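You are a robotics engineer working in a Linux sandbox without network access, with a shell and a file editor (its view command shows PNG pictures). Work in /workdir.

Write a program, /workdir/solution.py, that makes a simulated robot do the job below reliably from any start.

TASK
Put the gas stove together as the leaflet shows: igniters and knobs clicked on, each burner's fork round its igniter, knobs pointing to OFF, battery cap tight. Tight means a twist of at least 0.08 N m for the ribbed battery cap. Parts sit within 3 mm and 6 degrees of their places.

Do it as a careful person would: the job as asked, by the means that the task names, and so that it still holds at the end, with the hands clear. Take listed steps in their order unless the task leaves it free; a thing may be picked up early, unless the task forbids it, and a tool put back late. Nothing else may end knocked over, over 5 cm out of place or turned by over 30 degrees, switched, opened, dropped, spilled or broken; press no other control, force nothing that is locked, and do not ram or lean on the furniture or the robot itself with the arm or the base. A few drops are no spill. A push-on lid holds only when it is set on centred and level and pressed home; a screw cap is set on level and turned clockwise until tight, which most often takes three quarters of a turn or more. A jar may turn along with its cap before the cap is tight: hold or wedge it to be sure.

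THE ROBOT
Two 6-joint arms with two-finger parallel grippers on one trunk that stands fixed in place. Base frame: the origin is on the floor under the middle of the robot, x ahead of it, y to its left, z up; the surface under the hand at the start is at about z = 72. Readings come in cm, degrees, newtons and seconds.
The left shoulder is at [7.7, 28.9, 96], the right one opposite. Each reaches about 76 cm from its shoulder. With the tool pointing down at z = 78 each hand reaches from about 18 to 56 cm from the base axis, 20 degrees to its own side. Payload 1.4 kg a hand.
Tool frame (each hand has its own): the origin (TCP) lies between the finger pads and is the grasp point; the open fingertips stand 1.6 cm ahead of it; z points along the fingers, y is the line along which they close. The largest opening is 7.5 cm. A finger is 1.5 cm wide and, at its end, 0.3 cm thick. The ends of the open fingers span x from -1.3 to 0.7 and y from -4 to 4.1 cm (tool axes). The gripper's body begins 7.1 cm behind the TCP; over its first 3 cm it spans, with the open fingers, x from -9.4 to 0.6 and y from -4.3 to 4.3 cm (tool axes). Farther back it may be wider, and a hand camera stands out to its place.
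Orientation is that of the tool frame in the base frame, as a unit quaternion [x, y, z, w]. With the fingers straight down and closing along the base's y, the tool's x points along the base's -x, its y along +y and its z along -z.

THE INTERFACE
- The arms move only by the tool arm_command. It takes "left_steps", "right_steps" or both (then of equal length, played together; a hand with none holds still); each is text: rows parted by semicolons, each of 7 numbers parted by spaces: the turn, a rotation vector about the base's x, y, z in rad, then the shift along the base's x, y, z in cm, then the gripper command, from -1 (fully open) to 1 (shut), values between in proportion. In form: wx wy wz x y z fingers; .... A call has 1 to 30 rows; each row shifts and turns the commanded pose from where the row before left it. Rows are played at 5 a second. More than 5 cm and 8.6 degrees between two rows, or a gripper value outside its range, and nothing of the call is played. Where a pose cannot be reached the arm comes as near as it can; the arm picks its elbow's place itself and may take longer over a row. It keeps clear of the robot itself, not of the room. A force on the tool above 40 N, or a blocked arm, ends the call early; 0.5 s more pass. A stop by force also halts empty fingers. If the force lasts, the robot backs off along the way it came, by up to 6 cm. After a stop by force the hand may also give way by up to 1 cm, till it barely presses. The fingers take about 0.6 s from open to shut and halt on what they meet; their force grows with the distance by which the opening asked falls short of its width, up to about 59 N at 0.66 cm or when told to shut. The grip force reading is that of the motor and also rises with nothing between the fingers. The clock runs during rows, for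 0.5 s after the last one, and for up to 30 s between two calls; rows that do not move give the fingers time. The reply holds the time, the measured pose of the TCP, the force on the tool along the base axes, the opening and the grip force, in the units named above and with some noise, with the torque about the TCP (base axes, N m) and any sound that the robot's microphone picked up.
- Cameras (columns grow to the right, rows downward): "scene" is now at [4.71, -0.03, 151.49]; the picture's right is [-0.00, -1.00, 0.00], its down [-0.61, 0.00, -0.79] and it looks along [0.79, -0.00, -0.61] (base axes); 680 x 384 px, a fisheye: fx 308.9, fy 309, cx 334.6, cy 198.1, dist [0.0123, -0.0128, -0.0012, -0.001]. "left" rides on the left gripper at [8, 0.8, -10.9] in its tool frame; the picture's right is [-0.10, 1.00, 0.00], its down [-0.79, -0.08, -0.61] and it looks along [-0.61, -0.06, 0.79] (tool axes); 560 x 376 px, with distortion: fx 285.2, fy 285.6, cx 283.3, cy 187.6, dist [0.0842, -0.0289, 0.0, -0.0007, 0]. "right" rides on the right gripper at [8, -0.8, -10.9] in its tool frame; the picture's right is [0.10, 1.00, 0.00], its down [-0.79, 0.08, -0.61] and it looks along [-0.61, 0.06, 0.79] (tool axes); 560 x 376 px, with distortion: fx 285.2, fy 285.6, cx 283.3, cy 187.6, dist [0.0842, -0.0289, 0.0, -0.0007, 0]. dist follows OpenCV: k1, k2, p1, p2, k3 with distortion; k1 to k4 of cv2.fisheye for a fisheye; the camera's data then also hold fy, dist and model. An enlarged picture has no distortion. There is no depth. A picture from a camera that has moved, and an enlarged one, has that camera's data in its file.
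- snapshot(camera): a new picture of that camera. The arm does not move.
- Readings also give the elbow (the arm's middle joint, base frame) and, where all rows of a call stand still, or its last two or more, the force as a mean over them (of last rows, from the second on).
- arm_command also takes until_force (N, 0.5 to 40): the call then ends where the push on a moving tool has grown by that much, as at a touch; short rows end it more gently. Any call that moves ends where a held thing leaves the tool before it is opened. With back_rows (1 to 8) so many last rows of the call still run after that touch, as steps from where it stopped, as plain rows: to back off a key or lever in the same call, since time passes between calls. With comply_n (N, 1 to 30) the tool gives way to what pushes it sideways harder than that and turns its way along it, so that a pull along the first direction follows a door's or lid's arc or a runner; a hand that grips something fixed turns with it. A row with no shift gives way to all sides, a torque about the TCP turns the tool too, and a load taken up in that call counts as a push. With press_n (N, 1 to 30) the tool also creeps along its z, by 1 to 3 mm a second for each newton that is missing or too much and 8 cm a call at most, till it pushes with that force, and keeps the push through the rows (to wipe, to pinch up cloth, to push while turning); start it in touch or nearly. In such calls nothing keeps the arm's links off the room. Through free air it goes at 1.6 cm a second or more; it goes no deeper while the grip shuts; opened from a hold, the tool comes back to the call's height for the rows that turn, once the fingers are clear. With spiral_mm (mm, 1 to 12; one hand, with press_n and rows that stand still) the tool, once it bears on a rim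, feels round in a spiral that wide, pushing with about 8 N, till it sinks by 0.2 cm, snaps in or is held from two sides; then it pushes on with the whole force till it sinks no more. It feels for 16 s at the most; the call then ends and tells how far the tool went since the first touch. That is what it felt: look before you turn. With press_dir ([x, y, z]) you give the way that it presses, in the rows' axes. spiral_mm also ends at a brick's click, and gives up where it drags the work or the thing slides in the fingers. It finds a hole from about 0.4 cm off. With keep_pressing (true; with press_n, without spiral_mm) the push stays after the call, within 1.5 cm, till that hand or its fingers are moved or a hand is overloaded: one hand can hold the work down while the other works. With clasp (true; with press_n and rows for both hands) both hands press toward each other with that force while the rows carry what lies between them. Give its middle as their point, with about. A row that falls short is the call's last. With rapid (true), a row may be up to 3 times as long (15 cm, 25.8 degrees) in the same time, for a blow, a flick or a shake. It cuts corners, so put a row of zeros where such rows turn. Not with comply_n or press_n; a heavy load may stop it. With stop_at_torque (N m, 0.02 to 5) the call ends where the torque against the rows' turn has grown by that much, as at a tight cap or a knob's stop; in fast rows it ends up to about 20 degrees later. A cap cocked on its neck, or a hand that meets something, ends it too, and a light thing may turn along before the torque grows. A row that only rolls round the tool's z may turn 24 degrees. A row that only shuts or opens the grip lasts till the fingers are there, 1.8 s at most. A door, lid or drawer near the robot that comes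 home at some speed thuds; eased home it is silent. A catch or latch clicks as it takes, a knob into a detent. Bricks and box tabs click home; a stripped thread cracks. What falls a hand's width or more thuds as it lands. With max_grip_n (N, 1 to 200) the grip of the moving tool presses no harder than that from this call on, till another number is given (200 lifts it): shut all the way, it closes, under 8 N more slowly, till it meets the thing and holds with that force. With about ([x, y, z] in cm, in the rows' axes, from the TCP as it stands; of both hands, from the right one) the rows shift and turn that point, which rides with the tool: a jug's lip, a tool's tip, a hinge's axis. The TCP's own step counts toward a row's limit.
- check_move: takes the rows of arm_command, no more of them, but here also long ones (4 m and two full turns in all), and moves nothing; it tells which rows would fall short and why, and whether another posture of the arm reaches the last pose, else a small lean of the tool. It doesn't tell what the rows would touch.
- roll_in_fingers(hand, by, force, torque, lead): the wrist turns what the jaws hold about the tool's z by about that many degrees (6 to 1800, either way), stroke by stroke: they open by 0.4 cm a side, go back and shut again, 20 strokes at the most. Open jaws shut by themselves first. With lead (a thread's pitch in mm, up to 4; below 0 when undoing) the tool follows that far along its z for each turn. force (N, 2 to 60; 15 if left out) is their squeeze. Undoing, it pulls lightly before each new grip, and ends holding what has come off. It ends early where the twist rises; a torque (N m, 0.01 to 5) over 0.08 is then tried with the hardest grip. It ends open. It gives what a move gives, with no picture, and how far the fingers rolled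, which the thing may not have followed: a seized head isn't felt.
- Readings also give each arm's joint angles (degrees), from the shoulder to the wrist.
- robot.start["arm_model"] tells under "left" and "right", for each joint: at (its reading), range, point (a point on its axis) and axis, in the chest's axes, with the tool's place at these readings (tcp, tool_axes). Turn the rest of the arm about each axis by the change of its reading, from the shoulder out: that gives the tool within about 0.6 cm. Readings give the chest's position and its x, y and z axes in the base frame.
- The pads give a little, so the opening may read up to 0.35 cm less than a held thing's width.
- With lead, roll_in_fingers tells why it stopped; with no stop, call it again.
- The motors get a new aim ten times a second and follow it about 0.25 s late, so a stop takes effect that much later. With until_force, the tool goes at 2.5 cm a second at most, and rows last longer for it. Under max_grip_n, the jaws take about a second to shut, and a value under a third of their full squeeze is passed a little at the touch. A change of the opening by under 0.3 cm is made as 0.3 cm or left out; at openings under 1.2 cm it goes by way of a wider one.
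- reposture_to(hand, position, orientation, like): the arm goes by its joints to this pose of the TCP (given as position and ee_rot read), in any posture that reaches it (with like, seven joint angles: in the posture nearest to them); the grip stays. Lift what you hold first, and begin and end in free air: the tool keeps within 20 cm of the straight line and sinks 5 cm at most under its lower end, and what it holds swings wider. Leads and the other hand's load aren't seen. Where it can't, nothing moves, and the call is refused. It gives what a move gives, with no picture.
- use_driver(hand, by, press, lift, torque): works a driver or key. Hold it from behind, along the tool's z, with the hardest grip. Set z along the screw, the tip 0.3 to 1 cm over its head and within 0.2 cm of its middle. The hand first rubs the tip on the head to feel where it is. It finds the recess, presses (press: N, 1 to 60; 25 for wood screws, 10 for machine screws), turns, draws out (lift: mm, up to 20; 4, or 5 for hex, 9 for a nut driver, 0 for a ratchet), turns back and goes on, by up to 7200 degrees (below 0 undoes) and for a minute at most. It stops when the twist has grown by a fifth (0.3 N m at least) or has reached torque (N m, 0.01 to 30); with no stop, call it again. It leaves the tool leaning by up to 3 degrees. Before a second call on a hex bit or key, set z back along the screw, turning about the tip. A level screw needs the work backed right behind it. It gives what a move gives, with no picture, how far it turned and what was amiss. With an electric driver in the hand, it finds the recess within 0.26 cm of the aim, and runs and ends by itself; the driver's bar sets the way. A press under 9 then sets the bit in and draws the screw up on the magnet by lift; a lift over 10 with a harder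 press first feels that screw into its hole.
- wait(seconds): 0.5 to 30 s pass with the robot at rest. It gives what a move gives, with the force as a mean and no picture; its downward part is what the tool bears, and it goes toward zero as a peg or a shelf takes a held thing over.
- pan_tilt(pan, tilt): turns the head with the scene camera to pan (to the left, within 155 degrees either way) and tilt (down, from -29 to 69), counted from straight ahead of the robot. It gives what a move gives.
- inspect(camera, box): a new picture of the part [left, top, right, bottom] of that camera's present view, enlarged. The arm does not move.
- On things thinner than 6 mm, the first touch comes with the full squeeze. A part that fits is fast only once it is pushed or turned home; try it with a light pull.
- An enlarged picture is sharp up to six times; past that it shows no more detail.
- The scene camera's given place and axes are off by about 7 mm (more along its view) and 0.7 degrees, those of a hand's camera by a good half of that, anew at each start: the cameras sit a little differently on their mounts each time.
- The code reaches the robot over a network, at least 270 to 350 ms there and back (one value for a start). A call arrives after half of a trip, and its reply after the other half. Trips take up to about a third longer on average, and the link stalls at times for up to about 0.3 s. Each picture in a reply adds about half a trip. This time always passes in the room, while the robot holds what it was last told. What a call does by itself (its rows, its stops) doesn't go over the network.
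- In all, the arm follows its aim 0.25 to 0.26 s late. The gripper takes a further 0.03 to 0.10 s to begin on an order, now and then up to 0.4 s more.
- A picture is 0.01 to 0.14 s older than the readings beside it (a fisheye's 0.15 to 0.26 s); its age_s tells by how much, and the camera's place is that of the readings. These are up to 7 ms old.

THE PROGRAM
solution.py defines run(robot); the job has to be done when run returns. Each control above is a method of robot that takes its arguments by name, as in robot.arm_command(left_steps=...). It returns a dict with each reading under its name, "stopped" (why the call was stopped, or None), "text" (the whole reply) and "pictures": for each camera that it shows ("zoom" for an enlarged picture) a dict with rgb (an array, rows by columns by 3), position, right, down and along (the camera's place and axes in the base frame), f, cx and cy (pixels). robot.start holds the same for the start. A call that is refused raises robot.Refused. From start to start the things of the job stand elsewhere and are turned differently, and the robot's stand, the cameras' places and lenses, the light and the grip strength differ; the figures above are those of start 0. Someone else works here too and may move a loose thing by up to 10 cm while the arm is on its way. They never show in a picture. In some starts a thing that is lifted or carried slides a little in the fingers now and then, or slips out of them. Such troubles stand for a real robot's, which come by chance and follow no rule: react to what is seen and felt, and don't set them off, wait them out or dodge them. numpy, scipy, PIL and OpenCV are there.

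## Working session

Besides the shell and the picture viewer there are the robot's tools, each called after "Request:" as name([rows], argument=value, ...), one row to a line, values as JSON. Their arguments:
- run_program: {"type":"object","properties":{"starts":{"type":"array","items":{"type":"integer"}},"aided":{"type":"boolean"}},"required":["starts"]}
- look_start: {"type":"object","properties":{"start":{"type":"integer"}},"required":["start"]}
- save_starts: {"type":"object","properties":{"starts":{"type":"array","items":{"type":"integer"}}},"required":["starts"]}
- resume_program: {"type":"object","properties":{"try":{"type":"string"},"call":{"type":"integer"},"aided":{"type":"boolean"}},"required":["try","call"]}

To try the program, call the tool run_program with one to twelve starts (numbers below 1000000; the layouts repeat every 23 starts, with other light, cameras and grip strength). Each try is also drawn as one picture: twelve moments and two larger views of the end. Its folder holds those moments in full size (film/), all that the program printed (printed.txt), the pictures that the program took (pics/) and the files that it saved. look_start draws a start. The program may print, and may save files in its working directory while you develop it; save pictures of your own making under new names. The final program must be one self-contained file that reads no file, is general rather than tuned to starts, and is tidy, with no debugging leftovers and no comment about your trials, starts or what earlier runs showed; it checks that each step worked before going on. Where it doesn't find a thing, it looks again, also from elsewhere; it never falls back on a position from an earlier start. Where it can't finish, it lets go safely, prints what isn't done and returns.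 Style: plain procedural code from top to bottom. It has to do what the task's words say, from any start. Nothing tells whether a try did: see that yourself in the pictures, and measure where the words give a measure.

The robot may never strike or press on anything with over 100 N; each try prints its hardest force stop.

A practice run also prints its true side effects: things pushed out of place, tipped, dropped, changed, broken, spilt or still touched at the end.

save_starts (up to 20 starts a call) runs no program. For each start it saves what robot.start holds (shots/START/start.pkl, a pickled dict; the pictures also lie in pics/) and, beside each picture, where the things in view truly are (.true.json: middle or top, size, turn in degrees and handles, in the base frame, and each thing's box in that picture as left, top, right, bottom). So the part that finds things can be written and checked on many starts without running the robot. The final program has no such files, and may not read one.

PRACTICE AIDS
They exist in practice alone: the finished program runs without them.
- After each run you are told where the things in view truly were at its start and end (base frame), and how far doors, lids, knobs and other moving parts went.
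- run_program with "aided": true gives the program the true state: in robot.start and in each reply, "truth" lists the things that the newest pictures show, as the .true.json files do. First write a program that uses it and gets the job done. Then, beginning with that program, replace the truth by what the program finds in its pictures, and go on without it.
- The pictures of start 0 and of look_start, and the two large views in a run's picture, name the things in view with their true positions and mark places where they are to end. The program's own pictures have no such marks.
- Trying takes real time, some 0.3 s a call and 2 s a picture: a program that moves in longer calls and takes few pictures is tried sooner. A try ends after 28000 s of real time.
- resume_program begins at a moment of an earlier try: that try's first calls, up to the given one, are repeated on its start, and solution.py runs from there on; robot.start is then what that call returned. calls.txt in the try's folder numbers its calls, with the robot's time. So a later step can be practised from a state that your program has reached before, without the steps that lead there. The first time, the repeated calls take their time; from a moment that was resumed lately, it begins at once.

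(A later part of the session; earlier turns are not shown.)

```bash
cd /workdir; cat src/f_arm.py
```

```text
# ---------------------------------------------------------------- arms

UPPER_ARM, FOREARM, WRIST_LINK, ELBOW_BEND = 26.4, 25.225, 7.4, 13.77
WRIST = np.array([-4.4, 0, -16.63])
LOWEST, HIGHEST = np.array([-148, -88, 16, -84, 2, -118]), np.array([173, 118, 175, 84, 178, 118])
PARKED = np.array([-85., 0, 97, 82, 90, 0])
PLATFORM = np.array([16.3, 41.5, 83.5])
# Per joint: stiffness in N cm a radian, how far it trails a moving command, and how far it sags.
STIFFNESS = 100 * np.array([80, 80, 80, 13, 13, 13])
LAG, SAG = np.array([.4, 1.45, .8, 1., .8, .78]), np.array([0, .33, .15, 0, 0, 0])
SHOULDER = np.eye(6)[1]
# How a wrist joint answers a short pulse: the size at which it starts to move, and its share of the rest.
PULSE_START, PULSE_GAIN = np.array([1.35, 1.35, 1.1]), .4


def forward(side, q):
    """The tool's pose at these joint angles."""
    heading = turn(UP * -side * q[0])
    pitches = np.radians([q[1], q[1] + q[2] - ELBOW_BEND, q[1] + q[2] + q[3]])
    links = np.array([UPPER_ARM, FOREARM, WRIST_LINK])
    wrist = (6, 30 * side, 96) + heading @ (2 + links @ np.sin(pitches), 0, links @ np.cos(pitches))
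    R = heading @ Rotation.from_euler('YXZ', [q[1] + q[2] + q[3], side * (90 - q[4]), -side * q[5]], True).as_matrix()
    return frame(wrist - R @ WRIST, R)


def backward(side, T):
    """The joint angles for a pose of the tool, and the length of arm left to spare."""
    wrist = apply(T, WRIST) - (6, 30 * side, 96)
    heading = np.degrees(np.arctan2(wrist[1], wrist[0]))
    pitch, swing, roll = Rotation.from_matrix(turn(UP * -heading) @ T[:3, :3]).as_euler('YXZ', True)
    out = length(wrist[:2]) - 2 - WRIST_LINK * np.sin(np.radians(pitch))
    up = wrist[2] - WRIST_LINK * np.cos(np.radians(pitch))
    bend = np.arccos(np.clip((out ** 2 + up ** 2 - UPPER_ARM ** 2 - FOREARM ** 2) / (2 * UPPER_ARM * FOREARM), -1, 1))
    shoulder = np.degrees(np.arctan2(out, up) - np.arctan2(FOREARM * np.sin(bend), UPPER_ARM + FOREARM * np.cos(bend)))
    elbow = np.degrees(bend) + ELBOW_BEND
    q = np.array([-side * heading, shoulder, elbow, pitch % 360 - shoulder - elbow, 90 - side * swing, -side * roll])
    return q, UPPER_ARM + FOREARM - np.hypot(out, up)


def tool_pose(arm, q=None, errors=None):
    """Where the tool truly is at these readings, by the arm's calibrated errors."""
    q, errors = arm['q'] if q is None else q, arm['errors'] if errors is None else errors
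    sag = errors[18:] * (np.sin(np.radians([q[1], q[1] + q[2], q[1] + q[2] + q[3]])) - (.8, .8, .4))
    T = forward(arm['side'], q + errors[6:12] + np.r_[0, sag, 0, 0])
    return twist(errors[:6], np.array([55., 0, TABLE])) @ T @ twist(errors[12:18])


def angles_for(arm, T):
    """The readings at which the tool truly has this pose, and the length of arm left to spare."""
    read = T
    for _ in range(3):
        q, spare = backward(arm['side'], read)
        read = forward(arm['side'], q) @ inverse(tool_pose(arm, q)) @ T
    return backward(arm['side'], read)


def clear_of_body(T):
    """Whether the gripper and its camera keep the distance that the robot wants from its own platform and shoulders."""
    corners = [(x, y, z) for x in (-9.4, -4.4, .6) for y in (-6.5, 6.5) for z in (-4.6, -7.3, -10)]
    points = np.abs(apply(T, [(8, 0, -10.9), *corners]))
    gaps = length(np.maximum(points - PLATFORM, 0))
    return gaps[0] > 3.2 and gaps.min() > .7 and length(points[:, :2] - (6, 30)).min() > 9.6


def feasible(arm, q):
    """An arm that is folded tightly follows its commands badly, so that counts as a limit too."""
    return (q > LOWEST + 4).all() and (q < HIGHEST - 4).all() and q[2] < 154 and clear_of_body(forward(arm['side'], q))


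def can_reach(arm, T, margin):
    q, spare = angles_for(arm, T)
    return spare > margin and feasible(arm, q)


def heading(arm, point):
    return np.degrees(np.arctan2(point[1] - 30 * arm['side'], point[0] - 6))


def jacobian(arm, q, point):
    """Turn and shift of a point of the tool for a degree of each joint."""
    T = forward(arm['side'], q)
    return np.array([twist_of(forward(arm['side'], q + dq) @ inverse(T), apply(T, point)) for dq in .01 * np.eye(6)]).T * 100


def yielding(arm, q, force, point):
    """How far the commands must lie beyond the joints for this point of the tool to exert a force."""
    return np.degrees(np.degrees(jacobian(arm, q, point)[3:].T @ force) / STIFFNESS)


def take_readings(arm, reply):
    name = arm['name']
    T = frame(reply[name + '_position'], Rotation.from_quat(reply[name + '_ee_rot']).as_matrix())
    arm.update(read=T, q=backward(arm['side'], T)[0], width=reply[name + '_width'], stopped=reply.get('stopped'))
    if arm['held'] and 'snap' in str(reply.get('heard')):
        arm['held']['clicked'] = True
    arm.update(force=np.array(reply[name + '_wrist_force']), torque=np.array(reply[name + '_wrist_torque']))  # dev


def load_offset(arm, q):
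    held = arm['held']
    return yielding(arm, q, UP * held['weight'], held['in_hand'][:3, 3]) - SAG if held else -SAG


def bearing(arm):
    """The command that keeps the arm and its load where they are."""
    return forward(arm['side'], arm['q'] + load_offset(arm, arm['q']))


def renew_aim(arm, shift=np.zeros(3)):
    """Shift clear and give the arm a command that is known exactly, as it is not for either arm after a stop."""
    robot, name, shift = arm['robot'], arm['name'], shift + (bearing(arm) - arm['read'])[:3, 3]
    shift -= turn(UP * heading(arm, arm['read'][:3, 3]))[:, 0] * np.clip(1 - backward(arm['side'], frame(shift) @ arm['read'])[1], 0, 2)
    rows = [' '.join(f'{value:.4f}' for value in (0, 0, 0, *shift * share, arm['grip'])) for share in (0, 0, .25, .25, .25, .25)]
    take_readings(arm, robot.arm_command(**{name + '_steps': ';'.join(rows)}))
    T = bearing(arm)
    try:
        take_readings(arm, robot.reposture_to(hand=name, position=list(T[:3, 3]),
                                              orientation=list(Rotation.from_matrix(T[:3, :3]).as_quat())))
        arm['unsure'].discard(name)
    except robot.Refused as refusal:
        print(f'The {name} arm keeps its old command: {refusal}')
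    arm.update(aim=T, aim_q=backward(arm['side'], T)[0])


def play(arm, commands, **options):
    """Command these joint angles, a row each, with rows in between where a step is too long."""
    rows = []
    for goal in commands:
        start, goal = arm['aim_q'], np.clip(goal, LOWEST, HIGHEST)
        for count in range(1, 99):
            poses = [arm['aim']] + [forward(arm['side'], q) for q in np.linspace(start, goal, count + 1)[1:]]
            steps = np.array([twist_of(b @ inverse(a), a[:3, 3]) for a, b in zip(poses, poses[1:])])
            if length(steps[:, :3]).max() < 8.4 and length(steps[:, 3:]).max() < 4.8:
                break
        rows += [' '.join(f'{value:.6f}' for value in (*np.radians(step[:3]), *step[3:], arm['grip'])) for step in steps]
        arm.update(aim=poses[-1], aim_q=goal)
    for first in range(0, len(rows), 30):
        reply = arm['robot'].arm_command(**{arm['name'] + '_steps': ';'.join(rows[first:first + 30])}, **options)
        take_readings(arm, reply)
        if reply['stopped']:
            note('STOP', reply['stopped'])  # dev
            arm.update(aim=arm['read'], aim_q=arm['q'])
            arm['unsure'].update(SIDE)
            raise Setback(reply['stopped'])


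def lead(change):
    """What a command must add to a change of the joints to make up for their friction."""
    return LAG * np.clip(change / .3, -1, 1)


def glide(arm, waypoints, speed=4., force=np.zeros(3), point=np.zeros(3), **options):
    """Move through these joint angles at about `speed` cm a row, against a force that grows on the way."""
    path = [arm['q']]
    for goal in waypoints:
        a, b = forward(arm['side'], path[-1]), forward(arm['side'], goal)
        way = max(length(b[:3, 3] - a[:3, 3]), np.abs(goal - path[-1]).max() * .6)
        path += list(np.linspace(path[-1], goal, int(way / speed) + 2)[1:])
    leads = [lead(path[min(k + 3, len(path) - 1)] - path[max(k - 3, 0)]) for k in range(1, len(path))]
    push = yielding(arm, path[-1], force, point)
    commands = [q + leads[k] + load_offset(arm, q) + push * (k + 1) / len(leads) for k, q in enumerate(path[1:])]
    # An arm that rests far from its command counts as blocked, so under a heavy load the lead is taken off in time.
    far = length((forward(arm['side'], commands[-1]) - forward(arm['side'], path[-1]))[:3, 3]) > 6
    play(arm, commands + [commands[-1], commands[-1] - far * leads[-1]], **options)
    note('glide', arm['name'], reach_of(arm), leads[-1], arm['q'] - path[-1], level=4)  # dev


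def straight(arm, T):
    """Joint angles along the straight line from where the tool is to a pose."""
    here = tool_pose(arm)
    change = twist_of(T @ inverse(here), here[:3, 3])
    count = int(max(length(change[3:]) / 3, length(change[:3]) / 8)) + 1
    return [angles_for(arm, twist(change * (k + 1) / count, here[:3, 3]) @ here)[0] for k in range(count)]


def drawn_in(arm, T):
    """Joint angles for a pose, brought nearer if the arm would be almost straight, where it moves unsurely."""
    outward = turn(UP * heading(arm, T[:3, 3]))[:, 0]
    return angles_for(arm, frame(-outward * max(1.5 - angles_for(arm, T)[1], 0)) @ T)[0]


def level_way(arm, start, end):
    """Joint angles that swing the tool round the shoulder from one pose to another and keep its load level."""
    swing = lambda angle: twist(np.r_[0, 0, angle, 0, 0, 0], np.array([6., 30 * arm['side'], 0]))
    a, b = heading(arm, start[:3, 3]), heading(arm, end[:3, 3])
    first = swing(-a) @ start
    short = twist_of(swing(-b) @ end @ inverse(first), first[:3, 3])
    long = np.r_[short[:3] * (1 - 360 / (length(short[:3]) + 1e-6)), short[3:]]
    shares = np.linspace(0, 1, int(max(abs(b - a), length(short[:3]), 2 * length(short[3:])) / 12) + 2)
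    ways = [[drawn_in(arm, swing(a + (b - a) * t) @ twist(change * t, first[:3, 3]) @ first) for t in shares]
            for change in ([short, long] if length(short[:3]) > 120 else [short])]
    return min(ways, key=lambda way: np.abs(np.diff(way, axis=0)).sum())[1:-1]


def follow(arm, way):
    """Glide along a way and see that the arm arrives. Where it had to give way, its command is no longer known."""
    glide(arm, way)
    if np.abs(arm['q'] - way[-1]).max() > 4.5:
        note('ASTRAY', arm['q'] - way[-1], level=0)  # dev
        renew_aim(arm)
        glide(arm, way[-1:])
    if length((arm['read'] - forward(arm['side'], way[-1]))[:3, 3]) > 3:
        raise Setback(f"the {arm['name']} arm does not get where it is sent")


def travel(arm, T):
    """Go to a pose: straight up, across at a height that clears everything, and straight down."""
    if arm['name'] in arm['unsure']:
        renew_aim(arm)
    here = tool_pose(arm)
    level = TABLE + TOP + 8.5 + (max(arm['held']['depth'], 1.6) if arm['held'] else 1.6)
    if length(T[:2, 3] - here[:2, 3]) < 2.5 and length(turn_of(T[:3, :3] @ here[:3, :3].T)) < 12:
        return follow(arm, straight(arm, T))
    up, down = ([raised(pose, rise) for rise in np.arange(0, max(level - pose[2, 3], 0) + 2.5, 3)] for pose in (here, T))
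    across = level_way(arm, up[-1], down[-1]) if arm['held'] else []
    follow(arm, [drawn_in(arm, pose) for pose in up[1:]] + across + [drawn_in(arm, pose) for pose in down[::-1]])


def park(arm):
    if np.abs(arm['q'] - PARKED).max() > 10:
        if arm['name'] in arm['unsure']:
            renew_aim(arm)
        here = tool_pose(arm)
        way = [drawn_in(arm, raised(here, rise)) for rise in np.arange(3, TABLE + 20 - here[2, 3], 3)]
        follow(arm, way + [np.r_[(2 * arm['q'][0] + PARKED[0]) / 3, PARKED[1:]], PARKED])


def make_room(job, arm=None):
    """Park every arm but this one."""
    for other in job['arms'].values():
        if other is not arm:
            park(other)


def pulse(arm, change):
    """Shift the wrist's joints by less than their friction allows a steady command to: by one short push each."""
    q, sense = arm['q'], ((change < 0).astype(int), np.arange(3))
    rest = q + load_offset(arm, q)
    push = np.sign(change) * (arm['pulse'][sense] + np.abs(change) / PULSE_GAIN)
    play(arm, [rest, rest + np.r_[0, 0, 0, push * min(1, 8 / length(push))], rest])
    moved = (arm['q'] - q)[3:] + (np.sum((arm['q'] - q)[1:3]), 0, 0)
    short = (change - moved) * np.sign(change) / PULSE_GAIN
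    arm['pulse'][sense] += np.clip(.6 * short + .15 * (np.abs(moved) < .06), -.6, .6) * (change != 0)
    arm['pulse'] = np.clip(arm['pulse'], PULSE_START - 1, PULSE_START + 1.2)
    note('pulse', change, moved, level=3)  # dev
    return moved


def poise(arm, T, point):
    """Go to where the shoulder alone can lower a point of the tool to where the pose T has it."""
    q = angles_for(arm, T)[0]
    glide(arm, straight(arm, tool_pose(arm, q + SHOULDER * .9 / jacobian(arm, q, point)[5, 1])), 2)
    height = apply(tool_pose(arm), point)[2] - apply(T, point)[2]
    if height < .4:
        lower_by_shoulder(arm, height - .9, point, 0.)


def settle(arm, T, point, sideways, turning=99., along=None, pulses=9):
    """Aim a point of the tool, by pulses of the wrist, so that lowering the shoulder (or else a move along
    the given direction) brings it to where the pose T has it. Gives the miss that is left."""
    stuck = 0
    for _ in range(pulses):
        here, J = tool_pose(arm), jacobian(arm, arm['q'], point)
        miss = twist_of(T @ inverse(here), apply(here, point))
        way = J[:, 1] if along is None else np.r_[0, 0, 0, along]
        off = length(np.cross(miss[3:], way[3:])) / length(way[3:])
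        first = 2 if abs(miss[2]) > turning else 3
        if off < sideways and first == 3 or stuck > 2:
            break
        change = np.zeros(3)
        change[:5 - first] = np.linalg.solve(np.c_[way, J[:, 3:8 - first]][first:], miss[first:])[1:]
        change *= (np.abs(change) * length(J[3:, 3:].T) > .5 * sideways) | (first == 2)
        if not 0 < np.abs(change).max() < 12:
            break
        stuck = stuck + 1 if length(pulse(arm, change * min(1, 1.6 / np.abs(change).max()))) < .08 else 0
    note('settled', _, 'off', off, 'dz', miss[5], 'turn', miss[:3], level=2)  # dev
    return off


def lower_by_shoulder(arm, drop, point, force=1.5):
    """Lower a point of the tool while friction holds all other joints still. Gives how far it sank."""
    q, height = arm['q'], apply(tool_pose(arm), point)[2]
    change = SHOULDER * (np.sign(drop) * LAG[1] - drop / jacobian(arm, q, point)[5, 1]) + yielding(arm, q, -UP * force, point)
    play(arm, [q + load_offset(arm, q) + change * share for share in (.6, .85, 1, 1)])
    note('lower', drop, height - apply(tool_pose(arm), point)[2], force, reach_of(arm), level=3)  # dev
    return height - apply(tool_pose(arm), point)[2]


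def touch_down(arm, drop, point):
    """Lower a point of the tool until it rests on what is expected about that far below."""
    for expected in (max(drop, 0), 0):
        if lower_by_shoulder(arm, expected + .55, point) < expected + .3:
            return


def set_opening(arm, opening):
    arm['grip'] = round(float(np.clip(1 - opening / 3.75, -1, 1)), 4)


def open_to(arm, opening):
    """Open the fingers, with the arm left at rest where it is."""
    arm['held'] = None
    play(arm, [arm['q']])
    set_opening(arm, opening)
    play(arm, [arm['aim_q']] * 2)


def rise_clear(arm):
    """After a setback, take the hand up from where it is. Empty fingers open a little and draw back first."""
    if not arm['held']:
        set_opening(arm, max(arm['width'] + 1.2, 3.75 * (1 - arm['grip'])))
        renew_aim(arm, -2.5 * arm['read'][:3, 2])
    renew_aim(arm, UP * 4)


def squeeze(arm, force):
    arm['grip'] = 1
    play(arm, [arm['aim_q']], max_grip_n=force)
    play(arm, [arm['aim_q']] * 2)
```

```bash
cd /workdir; cat src/g_see.py
```

```text
# ---------------------------------------------------------------- looking

def new_arm(robot, name, unsure):
    """An arm's state. Its camera's true place on the gripper is found from the fingers in the first picture."""
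    doubt = spread(.8, .8, 1, 1.2, 1.2, 1.2, .5, .6, .6, 2, 1, 2, .3, .3, .3, .05, .05, .05, .7, .7, .7)
    arm = dict(name=name, side=SIDE[name], robot=robot, grip=-1, held=None, errors=np.zeros(len(doubt)), doubt=doubt,
               pulse=np.tile(PULSE_START, (2, 1)), unsure=unsure, views=0, raked=False)
    take_readings(arm, robot.start)
    picture = read_picture(robot.start['pictures'][name])
    picture['pose'] = arm['given_mount'] = inverse(arm['read']) @ picture['pose']
    T, share, _ = fit_pose(picture, fingers_shape(arm['width']), np.eye(4), spread(.4, .4, .4, .3, .3, .3))
    note('fingers', name, share, twist_of(T))  # dev
    arm['mount'] = inverse(T) @ picture['pose']
    arm['lens'] = {key: picture[key] for key in ('focus', 'middle', 'dist', 'model', 'size')}
    return arm


def box_around(view, points, margin):
    """The box of a camera's view that holds these points."""
    pixels = project(view, points)
    size = min((pixels.max(0) - pixels.min(0)).max() + 2 * margin, view['size'].min())
    corner = np.clip((pixels.max(0) + pixels.min(0) - size) / 2, 0, view['size'] - size)
    return [int(value) for value in (*corner, *(corner + size))]


def hand_picture(arm, points=None, margin=25):
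    """A picture from the hand, enlarged round the points if there are any, with the fingers left out."""
    if points is None:
        data = arm['robot'].snapshot(camera=arm['name'])['pictures'][arm['name']]
    else:
        box = box_around(dict(arm['lens'], pose=tool_pose(arm) @ arm['mount']), points, margin)
        data = arm['robot'].inspect(camera=arm['name'], box=box)['pictures']['zoom']
    picture = read_picture(data)
    arm['q'] = backward(arm['side'], picture['pose'] @ inverse(arm['given_mount']))[0]
    picture['pose'] = tool_pose(arm) @ arm['mount']
    for piece in FINGER_PIECES:
        for side in (1, -1):
            corners = np.array([(x, side * (arm['width'] / 2 + y), z) for x, z, *span in piece for y in span])
            hide(picture, apply(tool_pose(arm), corners), int(1 + picture['focus'][0] / 190))
    return picture


def tool_rotation(yaw, tilt):
    """The tool pointing down and, by the tilt, forward along the yaw, with the fingers side by side."""
    return turn(UP * yaw) @ turn((0, 180 - tilt, 0))


def view_from(job, arm, T, points=None):
    """A picture from the hand at this pose, or None if it does not get there."""
    try:
        make_room(job, arm)
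        travel(arm, T)
        return hand_picture(arm, points)
    except Setback as trouble:
        print(f'Setback: {trouble}')
        note('SETBACK', trouble, level=0)  # dev
        rise_clear(arm)


def standing(job):
    """The shapes and poses of the parts that are already on the stove."""
    return [(SHAPES[kind], job['stove'] @ seat) for kind, seat in job['seated']]


def calibrate(job, arm):
    """Find the arm's errors from how the stove looks to its camera from several poses."""
    side = arm['side']
    for x, y, z, tilt, swing in ((14, -16, 19, 15, 0), (12, -6, 16, 35, 0), (3, -12, 15, 25, -15), (18, -13, 14, 5, -25),
                                 (8, -18, 13, 40, 20), (12, -2, 13, 35, 0)):
        point = apply(job['stove'], (-side * x, y, z))
        poses = [frame(point, tool_rotation(heading(arm, point) + side * swing, tilt + more))
                 for more in (*range(0, 56 - tilt, 5), -10, -20, -30)]
        poses = [T for T in poses if can_reach(arm, T, 2)]
        picture = poses and view_from(job, arm, poses[0])
        if not picture:
            continue
        pivot = tool_pose(arm)[:3, 3]
        H = np.array([twist_of(tool_pose(arm, errors=arm['errors'] + change) @ inverse(tool_pose(arm)), pivot)
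                      for change in -.01 * np.eye(len(arm['errors']))]).T * 100
        doubt = H @ arm['doubt'] @ H.T + spread(.12, .12, .15, .08, .08, .05)
        T, share, left = fit_pose(picture, SHAPES['stove'], job['stove'], doubt, standing(job), pivot)
        note('calibrate', share, twist_of(T @ inverse(job['stove']), pivot))  # dev
        keep('calibrate', picture, [('stove', T)])  # dev
        if share > .6:
            gain = arm['doubt'] @ H.T @ np.linalg.inv(doubt)
            arm['errors'] = arm['errors'] + gain @ twist_of(T @ inverse(job['stove']), pivot)
            arm['doubt'] = arm['doubt'] - gain @ (doubt - left) @ gain.T
            arm['views'] += 1
    note('errors', arm['errors'])  # dev


def ready_arms(job):
    return [arm for arm in job['arms'].values() if arm['views'] > 1]


def scene_pictures(job, stove):
    """Enlarged pictures from the head of a stove that stands about there, and of the table on both its sides."""
    job['robot'].pan_tilt(pan=float(np.degrees(np.arctan2(stove[1, 3], stove[0, 3]))), tilt=52)
    wide = read_picture(job['robot'].snapshot(camera='scene')['pictures']['scene'])
    boxes = [box_around(wide, apply(stove, [(x, -5, 1)]), 95) for x in (0, -38, 38)]
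    return [read_picture(job['robot'].inspect(camera='scene', box=box)['pictures']['zoom']) for box in boxes]


def survey(job):
    """Find the stove with the head's camera, and then the things whose places are not known."""
    for pan in (None, 0, 45, -45):
        guess = job['stove']
        if pan is not None:
            job['robot'].pan_tilt(pan=pan, tilt=52)
            guess = find_stove(read_picture(job['robot'].snapshot(camera='scene')['pictures']['scene']))
        if guess is None:
            continue
        pictures = scene_pictures(job, guess)
        T, share, _ = fit_pose(pictures[0], SHAPES['stove'], guess, spread(.8, .8, 3, 1.5, 1.5, 1), standing(job))
        note('scene', share, twist_of(T @ inverse(guess), guess[:3, 3]))  # dev
        if share > .5:
            break
    else:
        raise Setback('the stove is not to be seen')
    if job['stove'] is None or length(T[:2, 3] - job['stove'][:2, 3]) + abs(yaw_of(T) - yaw_of(job['stove'])) / 3 > .6:
        job['stove'] = upright((*T[:2, 3], TABLE), yaw_of(T))
    for picture in pictures:
        picture['pose'] = job['stove'] @ inverse(T) @ picture['pose']
    spot_lost(job, pictures, table_grid(job['stove'][:3, 3], 70, .45))


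def view_of(job, spot, distance, points=None):
    """A picture of a spot from the hand that gets best to that distance from it, or None."""
    views, fingers, boxes = [], finger_points(7.5, True), obstacles(job)
    for tilt, swing, arm in product(range(-30, 41, 10), (0, -40, 40), ready_arms(job)):
        T = frame(spot, tool_rotation(heading(arm, spot) + swing, tilt)) @ frame((distance / 5.5, 0, -distance))
        if (T @ arm['mount'])[0, 3] > PLATFORM[0] and posture_cost(arm, T, fingers, TABLE, boxes, 3.2) < BLOCKED:
            views.append((abs(tilt - 10) + abs(swing) + length(spot[:2] - (6, 30 * arm['side'])) / 2, arm, T))
    return view_from(job, *min(views, key=lambda view: view[0])[1:], points) if views else None


def hide_things(picture, things):
    for shape, T in things:
        hide(picture, apply(T, shape['points']), 1)


def loose(job, rack):
    """The shapes and poses of the rack (if rack is true), or of the other things that are not yet on the stove."""
    return [(SHAPES[thing['kind']], thing['pose']) for thing in job['things'] if (thing['kind'] == 'rack') == rack]


def ground_grid(job, middle, reach, step):
    """Places on the table, the rack and the stove."""
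    grid = table_grid(middle, reach, step)
    for T, half, _, height in obstacles(job):
        grid[(np.abs(apply(inverse(T), grid))[:, :2] < half).all(1) & (half[1] > 1), 2] = TABLE + height
    return grid


def spot_fallen(job, thing, pictures):
    """Look closely wherever the pictures show something like a part that may have fallen, to see whether and how it lies
    there. A mixer tube looks the same at both ends; it has most likely fallen away from where it stood."""
    kind, old, rack = thing['kind'], thing['pose'], loose(job, True)
    middle, grid = UP * SHAPES[kind]['height'] / 2, ground_grid(job, old[:3, 3], 40, .3)
    grid, spots = grid[[remoteness(job, place) < 80 for place in grid]], []
    for T in [T for picture in pictures for T in fallen_sightings(picture, kind, grid, rack, [old])[:4]]:
        spots += [apply(T, middle)] * all(length(apply(T, middle) - spot) > 3 for spot in spots)
    for spot in sorted(spots, key=lambda spot: length(spot - old[:3, 3]))[:4]:
        picture = view_of(job, spot, 15, spot + list(product((-3.5, 3.5), (-3.5, 3.5), (0,))))
        if not picture:
            continue
        hide_things(picture, loose(job, False) + standing(job))
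        found = fallen_sightings(picture, kind, ground_grid(job, spot, 4, .15), rack, [old], .65)
        keep('fallen', picture, [(kind, T) for T in found[:1]])  # dev
        for T in found[:1]:
            if kind == 'mixer tube' and fallen(T) and T[:2, 2] @ (spot - old[:3, 3])[:2] < 0:
                T = T @ frame(2 * middle, turn((0, 180, 0)))
            back = 'slot' in thing and not fallen(T) and length((T - old)[:3, 3]) < 1.2
            job['things'].append(thing if back else dict(kind=kind, pose=T))
            job['slots'] += [thing['slot']] if back else []
            note('FOUND', kind, back, apply(T, middle), lean_of(T), T[:2, 2], level=0)  # dev
            return True
    return False


def spot_lost(job, pictures, grid):
    for picture in pictures:
        hide(picture, [PLATFORM * (x, y, z) for x in (0, .5, 1) for y in np.linspace(-1, 1, 21) for z in (1, 1.07)], 1)
        hide_things(picture, loose(job, False) + standing(job))
    if hands_free(job):
        job['fallen'] = [thing for thing in job['fallen'] if not spot_fallen(job, thing, pictures)]
    for picture in pictures:
        hide(picture, apply(job['stove'], [(x, y, z) for x in (-20.3, 20.3) for y in (-13, 13) for z in (1, TOP)]), 1)
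        hide_things(picture, loose(job, True) + loose(job, False))
    for thing in find_things(pictures, job['lost'], grid):
        job['lost'].remove(thing['kind'])
        job['things'].append(thing)
        if thing['kind'] == 'rack':
            job['things'] += [dict(kind=slot[0], pose=thing['pose'] @ frame(slot[1]), slot=slot) for slot in job['slots']]
    for picture in pictures: keep('survey', picture, [(t['kind'], t['pose']) for t in job['things']])  # dev
    note('lost', job['lost'], len(job['fallen']))  # dev


def hands_free(job):
    return not any(arm['held'] for arm in job['arms'].values())


def search_by_hand(job):
    """Look over the table, place by place, with the hands' cameras for things that the head does not see."""
    spots = apply(job['stove'], [(30, 6, 0), (-30, 6, 0), (-30, -20, 0), (-6, -22, 0), (20, -22, 0), (45, -15, 0), (-48, -10, 0)])
    for spot in [thing['pose'][:3, 3] for thing in job['fallen']] + list(spots):
        picture = (job['lost'] or job['fallen']) and hands_free(job) and view_of(job, spot, 22)
        if picture:
            spot_lost(job, [picture], table_grid(spot, 28, .4))


def lose(job, thing):
    """Forget where a thing was. What stands in the rack is found again with the rack; what can fall over may have fallen."""
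    racked = 'slot' in thing
    job['things'] = [other for other in job['things']
                     if other is not thing and not (racked and ('slot' in other or other['kind'] == 'rack'))]
    if thing['kind'] in TOPPLING and not racked:
        job['fallen'].append(thing)
    else:
        job['lost'].append('rack' if racked else thing['kind'])
    job['stale'] = True


def outline_of(job):
    """The hull of everything that stands on the table, within which there surely is table."""
    things = [dict(kind='stove', pose=job['stove'])] + job['things']
    points = np.vstack([apply(thing['pose'], SHAPES[thing['kind']]['points']) for thing in things])
    return cv2.convexHull(points[:, :2].astype(np.float32))
```

```bash
cd /workdir; cat src/h_plan.py
```

```text
# ---------------------------------------------------------------- choosing grasps

PAD, NIBS = np.array([-.1, 0, 1.05]), np.array([(.6, 0, 1.6), (-.86, 0, 1.5)])
TILTS = [*range(0, 46, 5), 48, 51, 54, 56, 58, 60, -6, -12, -17, -23, -30]
EASY, BLOCKED, STROKE = 80, 200, 6.
GRIPPER = np.array([*product((-9.4, -6, -2.7, .6), (-4.3, 0, 4.3), (-7.1, -10)), *product((-7.4, -1.4), (-3, 3), (-13, -16, -19))])


def grasp(kind, part, yaw, tilt, side=1):
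    """The tool's pose in a part's frame. A drip ring is pinched across its sloping flange, from one side."""
    R = tool_rotation(yaw, tilt)
    if kind == 'drip ring':
        R = turn(UP * yaw) @ turn((-52 * side, 0, 0)) @ tool_rotation(0, 0)
        return frame(turn(UP * yaw) @ (0, 6.5 * side, 1.34) - R @ PAD, R)
    back = 3.4 if kind == 'pan support' else .09 * max(tilt - 50, 0)
    return frame((*(turn(UP * yaw) @ (-back, 0, 0) - R @ PAD)[:2], part['tip'] - (NIBS @ R[2]).min()), R)


def backed(kind, T, distance):
    """A pose of the tool, drawn back the way it comes to a part of this kind."""
    return T @ frame(-UP * distance) if kind == 'drip ring' else raised(T, distance)


def hovering(kind, part, T):
    return backed(kind, T, SHAPES[kind]['height'] - part['tip'] + 2.2)


def grasp_yaws(kind, part, radial):
    """The directions, in a part's frame, from which it can be taken by an arm that comes from the radial one."""
    if kind == 'drip ring':
        return np.arange(0, 360, 10)
    fixed = {'knob': (90, 270), 'pan support': (45, 135, 225, 315)} if part['tip'] else {}
    return [yaw for yaw in fixed.get(kind, radial + np.arange(-60, 61, 10))
            if abs(wrap(yaw - radial)) < 110 and not (kind.endswith('head') and abs(wrap(yaw, 180)) < 40)]


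def axis_yaw(T):
    """The direction in which a fallen part's top points."""
    return np.degrees(np.arctan2(T[1, 2], T[0, 2]))


def obstacles(job, skip=None):
    """What the gripper must keep clear of, as boxes with round corners: pose, half sizes, radius, height."""
    stove = job['stove']
    found = [(stove, (20, 12.6), .4, TOP), (stove @ frame((22, 6.5, 0)), (1.2, 0), .5, 3.5)]
    found += [(stove @ frame((x, PANEL_Y, 0)), (0, 0), 1., TOP + 1.9) for x in (-BURNER_X, 0, BURNER_X)]
    placed = [(kind, stove @ seat) for kind, seat in job['seated']]
    for kind, T in placed + [(thing['kind'], thing['pose']) for thing in job['things'] if thing is not skip]:
        r, h = SHAPES[kind]['radius'], SHAPES[kind]['height']
        if fallen(T):
            found.append((upright(apply(T, UP * h / 2) - UP * r, axis_yaw(T)), (length(T[:2, 2]) * h / 2, 0), r, 2 * r))
        else:
            found.append((T, (12.5, 2), 0, h) if kind == 'rack' else (T, (0, 0), r, h))
    return found


def clearance(boxes, points):
    """For each point, its distance from the nearest box."""
    gaps = [np.full(len(points), 99.)]
    for T, half, radius, height in boxes:
        local = apply(inverse(T), points)
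        beside = length(np.maximum(np.abs(local[:, :2]) - half, 0)) - radius
        gaps.append(np.hypot(np.maximum(beside, 0), np.maximum(local[:, 2] - height, 0)))
    return np.min(gaps, 0)


def finger_points(opening, tips):
    """Points all over the outer faces of the fingers."""
    corners = np.array([(-.86, .32, 1.5), (.48, .32, 1.58), (.48, .8, -1.1), (-4.4, 1.9, -2.5), (.48, 1.65, -3),
                        (-9.4, 2.5, -6.8), (.6, 2.5, -8)])[0 if tips else 2:] + (0, opening / 2, 0)
    points = np.vstack([np.linspace(a, b, 6) for k, a in enumerate(corners) for b in corners[k + 1:k + 5]])
    return np.vstack([points, points * (1, -1, 1)])


def posture_cost(arm, T, fingers, ground, boxes, margin):
    """How awkward a pose of the tool is: the wrist's swing, an arm with less than the margin to spare,
    and nearness to things other than the ground."""
    q, spare = angles_for(arm, T)
    if spare < margin - 1.2 or not feasible(arm, q):
        return np.inf
    camera = apply(T, [arm['mount'][:3, 3], arm['mount'][:3, 3] + (-1, 0, -2.5)])
    higher = [box for box in boxes if box[0][2, 3] + box[3] > ground + .1]
    gap = min(clearance(boxes, camera).min() - 1.9, camera[:, 2].min() - TABLE - 1.3, clearance(higher, apply(T, fingers)).min(),
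              apply(T, fingers[fingers[:, 2] < -4])[:, 2].min() - ground)
    strain = abs(q[4] - 90) / 2 + abs(q[5]) / 12 + 30 * max(margin - spare, 0) + max(q[2] - 140, 0) + max(abs(q[3]) - 62, 0)
    return strain + 25 * max(1 - gap, 0) ** 2 + BLOCKED * (gap < .15)


def end_yaws(kind, free, yaw, radial):
    """The turns about its axis that a part may have at its goal. The fingers must miss the sockets round a well."""
    if kind == 'drip ring':
        return [quarter + aside - yaw for quarter in range(0, 360, 90) for aside in (-20, -10, 0, 10, 20)]
    return radial - yaw + np.arange(-60, 61, 10) if free else np.arange(0, 360, SHAPES[kind]['period'])


def picks(arm, thing, part, boxes, tilt, side=1):
    """The grips on a thing at this tilt, cheapest first: the cost, the yaw and the tool's pose in the thing's frame."""
    kind, pose = thing['kind'], thing['pose']
    fingers, found = finger_points(min(part['width'] + part['play'], 7.5), True), []
    for yaw in grasp_yaws(kind, part, heading(arm, pose[:3, 3]) - yaw_of(pose)):
        G = grasp(kind, part, yaw, tilt, side)
        cramped = not feasible(arm, backward(arm['side'], hovering(kind, part, pose @ G))[0])
        found.append((abs(tilt) + posture_cost(arm, pose @ G, fingers, pose[2, 3], boxes, 2) + 40 * cramped, yaw, G))
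    return sorted(found, key=lambda pick: pick[0])


def plan_move(job, thing, part, goals, wish=None):
    """The cheapest way to take a thing to one of the goals, with its last pose in the stove's frame.
    With a wish, the goals are only places on the way, where the thing is to come as near to that pose as it can."""
    kind, period = thing['kind'], SHAPES[thing['kind']]['period']
    best, boxes, fetch = dict(cost=np.inf), obstacles(job, thing), wish is not None
    shut = finger_points(part['width'] + 1, fetch)
    ways = [(0, 1), (0, -1)] if kind == 'drip ring' else [(tilt, 1) for tilt in TILTS if tilt <= part['steep']]
    for tilt, side in ways:
        for arm in ready_arms(job) if abs(tilt) < best['cost'] else ():
            for cost, yaw, G in picks(arm, thing, part, boxes, tilt, side)[:None if period else 1]:
                ends = [goal @ upright((0, 0, 0), extra) for goal in goals if cost < best['cost']
                        for extra in end_yaws(kind, fetch or not period, yaw, heading(arm, goal[:3, 3]) - yaw_of(goal))]
                for end in ends:
                    total = cost + (shortfall(end, wish, period) if fetch else 0)
                    if total < best['cost']:
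                        total += posture_cost(arm, raised(end @ G, part['stop']), shut, end[2, 3], boxes,
                                              4 if kind == 'battery cap' and not fetch else 2.2)
                    if total < best['cost']:
                        best = dict(cost=total, thing=thing, part=part, arm=arm, grasp=G, fetch=fetch,
                                    end=inverse(job['stove']) @ end)
    return best


def shortfall(T, wish, period):
    return length(T[:3, 3] - wish[:3, 3]) / 2 + (abs(wrap(yaw_of(T) - yaw_of(wish), period)) * .7 if period else 0)


def free_places(job, thing, near, shun=None):
    """Some places to stand a thing on: on the stove's panel, and on the table within the outline of the first layout."""
    shape, boxes = SHAPES[thing['kind']], obstacles(job, thing)
    radius = max(shape['radius'], shape['height'] / 2 * fallen(thing['pose']))
    grid = table_grid(job['stove'][:3, 3], 60, 2.)
    grid = grid[clearance(boxes, grid) > radius + (4 if radius < 4 else 1.5)]
    grid = grid[[cv2.pointPolygonTest(job['outline'], tuple(point[:2]), True) > radius for point in grid]]
    grid = grid[length(grid - shun) > radius + 18] if shun is not None else grid
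    places = []
    for point in grid[np.argsort(length(grid - near))]:
        if len(places) < 4 and all(length(point - place) > 6 for place in places):
            places.append(point)
    panel = apply(job['stove'], [(x, -9.5, TOP) for x in (-16.3, -4.7, 4.7, 16.3)])
    places += list(panel[clearance(boxes[1:], panel) > radius + .8]) if radius < 3 and shun is None else []
    return [upright(place) for place in places]


def too_far(job, thing, margin):
    """Whether no grip on a small thing leaves the arm that much to spare, even with no loose thing in the way."""
    small = SHAPES[thing['kind']]['radius'] < 3 and thing['kind'] in FETCHING
    if not small or fallen(thing['pose']) or remoteness(job, thing['pose'][:3, 3]) < 64:
        return False
    part, boxes = FETCHING[thing['kind']], obstacles(dict(job, things=[]))
    return not any(cost < BLOCKED and can_reach(arm, thing['pose'] @ G, margin) for tilt in TILTS if tilt >= 30
                   for arm in ready_arms(job) for cost, _, G in picks(arm, thing, part, boxes, tilt))


def remoteness(job, point):
    """How far a place is from the nearer shoulder; one behind the stove counts as farther."""
    x, y, _ = apply(inverse(job['stove']), point)
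    return length(np.abs(point[:2]) - (6, 30)) + 1.5 * max(26 - abs(x), 0) * (y > 12)


def plan_drag(job, thing, arm):
    """The easiest way to pull a thing nearer with a sloping hook laid over its top: the rod that the hand holds, or else
    a finger. The hand, laid on its side, reaches farther like that than for a grip."""
    shape, T, boxes = SHAPES[thing['kind']], thing['pose'], obstacles(job, thing)
    hook, radius, beyond, opening = frame((-.2, 0, 1.55)), .4, .6, 0
    if arm['held']:
        rod = arm['held']['in_hand']
        hook, radius, beyond, opening = frame(rod[:3, 3], turn((0, np.degrees(np.arcsin(-rod[0, 2])), 0))), .7, 1.3, 1.4
    hand, ground = np.vstack([finger_points(opening, True), GRIPPER]), lowest(thing['kind'], T)
    top = np.r_[apply(T, UP * shape['height'] / 2)[:2], ground + shape['height']]
    outline, best = apply(T, shape['points']) - top, dict(cost=np.inf)
    for slope, swing, aside in product(range(50, 27, -4), range(-32, 33, 8), (0, -22, 22, -45, 45, -68, 68)):
        ahead = heading(arm, top) + swing
        pull = turn(UP * (ahead + aside)) @ (-1, 0, 0)
        normal = pull - UP * np.cos(np.radians(aside)) / np.tan(np.radians(slope))
        normal /= length(normal)
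        touch = top + pull * (outline @ normal).min() / (pull @ normal)
        room = clearance(boxes, top - UP * shape['height'] + np.outer((.3, .65, 1), pull * STROKE)).min() - shape['radius']
        gain = remoteness(job, top) - remoteness(job, top + pull * STROKE)
        base = 90 - 1.5 * slope + abs(aside) / 3 - 5 * gain + 15 * max(2.5 - room, 0) + BLOCKED * (room < .3 or gain < 2)
        for roll in (90, -90, 75, -75, 60, -60, 108, -108) if base < best['cost'] else ():
            R = tool_rotation(ahead, 90 - slope) @ turn(UP * roll)
            tip = touch - normal * (radius + .15) - pull * abs(aside) / 160 + R[:, 2] * beyond
            start = frame(tip, R) @ inverse(hook)
            end = frame(pull * STROKE + UP * (ground + radius + .9 - tip[2])) @ start
            spare = backward(arm['side'], start)[1]
            cost = base + abs(abs(roll) - 90) * (not arm['held']) + 12 * max(3 - spare, 0) if spare > -.5 else np.inf
            for pose in (start, end):
                cost += posture_cost(arm, pose, hand, TABLE, boxes, 1.5) if cost < best['cost'] else 0
            if cost < best['cost']:
                best = dict(cost=cost, thing=thing, arm=arm, hook=hook, pull=pull * STROKE, grasp=inverse(T) @ start,
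                            low=radius + .9, part=handling(0, shape['height'] - .8, play=0), fetch=True)
                best['dev'] = (slope, swing, aside, roll, round(room, 1), round(angles_for(arm, start)[1], 1))  # dev
    return best


def plan_fetch(job, thing, goal):
    return plan_move(job, thing, FETCHING[thing['kind']], free_places(job, thing, goal[:3, 3]), goal)


def far_things(job, arm):
    return [thing for thing in job['things'] if thing['pose'][1, 3] * arm['side'] > 0 and too_far(job, thing, 2.5)]


def plan_raking(job, battery, goal):
    """A way to take the battery, and to stand it down later, for an arm that has far things to pull nearer with it."""
    arms = {arm['name']: arm for arm in ready_arms(job) if not arm['raked'] and far_things(job, arm)}
    places = free_places(job, battery, goal[:3, 3])
    return dict(plan_move(dict(job, arms=arms), battery, HANDLING['battery'], places, goal), rake=True)


def fallen_picks(job, kind, T, boxes, tilts, steep=180):
    """The grips on a fallen part, by its sides or its ends, that leave the tool at most so steep once the part stands.
    Cheapest first: the cost, the arm, the handling and the tool's pose in the part's frame."""
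    height, part, ground, found = SHAPES[kind]['height'], HANDLING[kind], lowest(kind, T), []
    for arm, tilt, yaw in product(ready_arms(job), tilts, range(0, 360, 30)):
        R = tool_rotation(axis_yaw(T) + yaw, tilt)
        sides, ends = abs(R[:, 1] @ T[:3, 2]) < .1, abs(R[:, 1] @ T[:3, 2]) > .98
        if (sides or ends) and lean_of(inverse(T) @ frame(R=R)) > 178 - steep:
            hand = frame(apply(T, UP * (height / 2 if ends else min(part['tip'] + 1.4, height - .9))) - R @ PAD, R)
            hand = raised(hand, max(ground - apply(hand, NIBS)[:, 2].min(), 0))
            grip = dict(part, width=height if ends else part['width'], play=1.8)
            cost = posture_cost(arm, hand, finger_points(grip['width'] + grip['play'], True), ground + .3, boxes, 2)
            cramped = not feasible(arm, backward(arm['side'], hovering(kind, part, hand))[0])
            found.append((cost + abs(tilt) / 4 + 25 * ends + 40 * cramped, arm, grip, inverse(T) @ hand))
    return sorted(found, key=lambda pick: pick[0])


def best_end(kind, pick, goals, boxes):
    """Of the goals (each a cost, a pose and the tool's greatest tilt), the cheapest for this grip: cost, goal, exact pose."""
    _, arm, part, G = pick
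    fingers, best = finger_points(part['width'] + 1, False), (np.inf, None, None)
    for extra, goal, steep in goals:
        radial = heading(arm, goal[:3, 3]) - yaw_of(goal) - yaw_of(G @ upright((0, 0, 0), 90))
        for yaw in [-axis_yaw(G)] if fallen(goal) else radial + np.arange(15, 166, 15):
            end = goal @ upright((0, 0, 0), yaw)
            if extra < best[0] and lean_of(G) > 178 - steep:
                cost = extra + posture_cost(arm, end @ G, fingers, lowest(kind, end), boxes, 2.2)
                best = min(best, (cost, goal, end), key=lambda item: item[0])
    return best


def plan_righting(job, thing, goal):
    """The cheapest way to stand a fallen part up on a free place, or in its seat if it cannot stand by itself;
    or else to lay it down so that this can be done from there."""
    kind, boxes, best = thing['kind'], obstacles(job, thing), dict(cost=np.inf)
    places = free_places(job, thing, goal[:3, 3]) + free_places(job, thing, thing['pose'][:3, 3])[:4]
    stands = [(0, place, 60) for place in places] if 0 in TOPPLING[kind] else [(0, goal, 55)]
    lays, endings = [], {}
    for lay in [place @ resting(kind, 90, yaw) for place in places for yaw in range(0, 360, 30)]:
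        costs = [np.inf]
        for pick in fallen_picks(job, kind, lay, boxes, (-40, -35, 55), 60):
            way = pick[1]['name'], round(lean_of(pick[3]))
            endings[way] = endings[way] if way in endings else best_end(kind, pick, stands, boxes)[0]
            costs.append(pick[0] + endings[way])
        lays.append((60 + min(costs) / 2 + 2 * (lay[2, 3] - TABLE), lay, 180))
    goals = stands + sorted(lays, key=lambda lay: lay[0])
    for pick in fallen_picks(job, kind, thing['pose'], boxes, range(-40, 61, 5)):
        cost, place, end = best_end(kind, pick, [goal for goal in goals if pick[0] + goal[0] < best['cost']], boxes)
        if pick[0] + cost < best['cost']:
            best = dict(cost=pick[0] + cost, thing=thing, part=pick[2], arm=pick[1], grasp=pick[3], fetch=place is not goal,
                        end=inverse(job['stove']) @ end)
    return best


def candidates(job, kind):
    return [thing for thing in job['things'] if thing['kind'] == kind]


def next_move(job, kind, goal, detours):
    """Take the nearest such part to the goal if that is easy, or if there have been enough detours;
    else bring it nearer or turn it; else clear away what hinders both."""
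    if not candidates(job, kind):
        raise Setback(f'no {kind} is to be seen')
    thing = min(candidates(job, kind), key=lambda thing: length(thing['pose'][:3, 3] - goal[:3, 3]))
    if kind == 'battery' and not fallen(thing['pose']):
        plan = plan_raking(job, thing, goal)
        if plan['cost'] < BLOCKED:
            return plan
    down = fallen(thing['pose'])
    far = remoteness(job, thing['pose'][:3, 3]) > 60 if down else too_far(job, thing, 1.7)
    good = np.inf if detours > 3 and not down else BLOCKED if detours > 1 or down else EASY

    def options(job):
        direct = plan_righting(job, thing, goal) if down else plan_move(job, thing, HANDLING[kind], [goal])
        if direct['cost'] < good or kind not in FETCHING:
            return direct
        plans = [plan_drag(job, thing, arm) for arm in ready_arms(job) if far] + ([] if down else [plan_fetch(job, thing, goal)])
        return next((plan for plan in plans if plan['cost'] < BLOCKED), direct)

    plan = options(job)
    for other in sorted(job['things'], key=lambda other: length(other['pose'][:3, 3] - thing['pose'][:3, 3]))[1:5]:
        if plan['cost'] >= BLOCKED and other['kind'] in FETCHING and detours < 4:
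            if options(dict(job, things=[kept for kept in job['things'] if kept is not other]))['cost'] < BLOCKED:
                wish = upright(other['pose'][:3, 3], yaw_of(job['stove']))
                places = free_places(job, other, wish[:3, 3], thing['pose'][:3, 3])
                plan = min(plan, plan_move(job, other, FETCHING[other['kind']], places, wish), key=lambda plan: plan['cost'])
    if plan['cost'] == np.inf:
        lose(job, thing)
        raise Setback(f"the {thing['kind']} is out of reach")
    note('plan', plan['thing']['kind'], plan['fetch'], plan['cost'], plan['arm']['name'], 180 - lean_of(plan['grasp']))  # dev
    return plan
```

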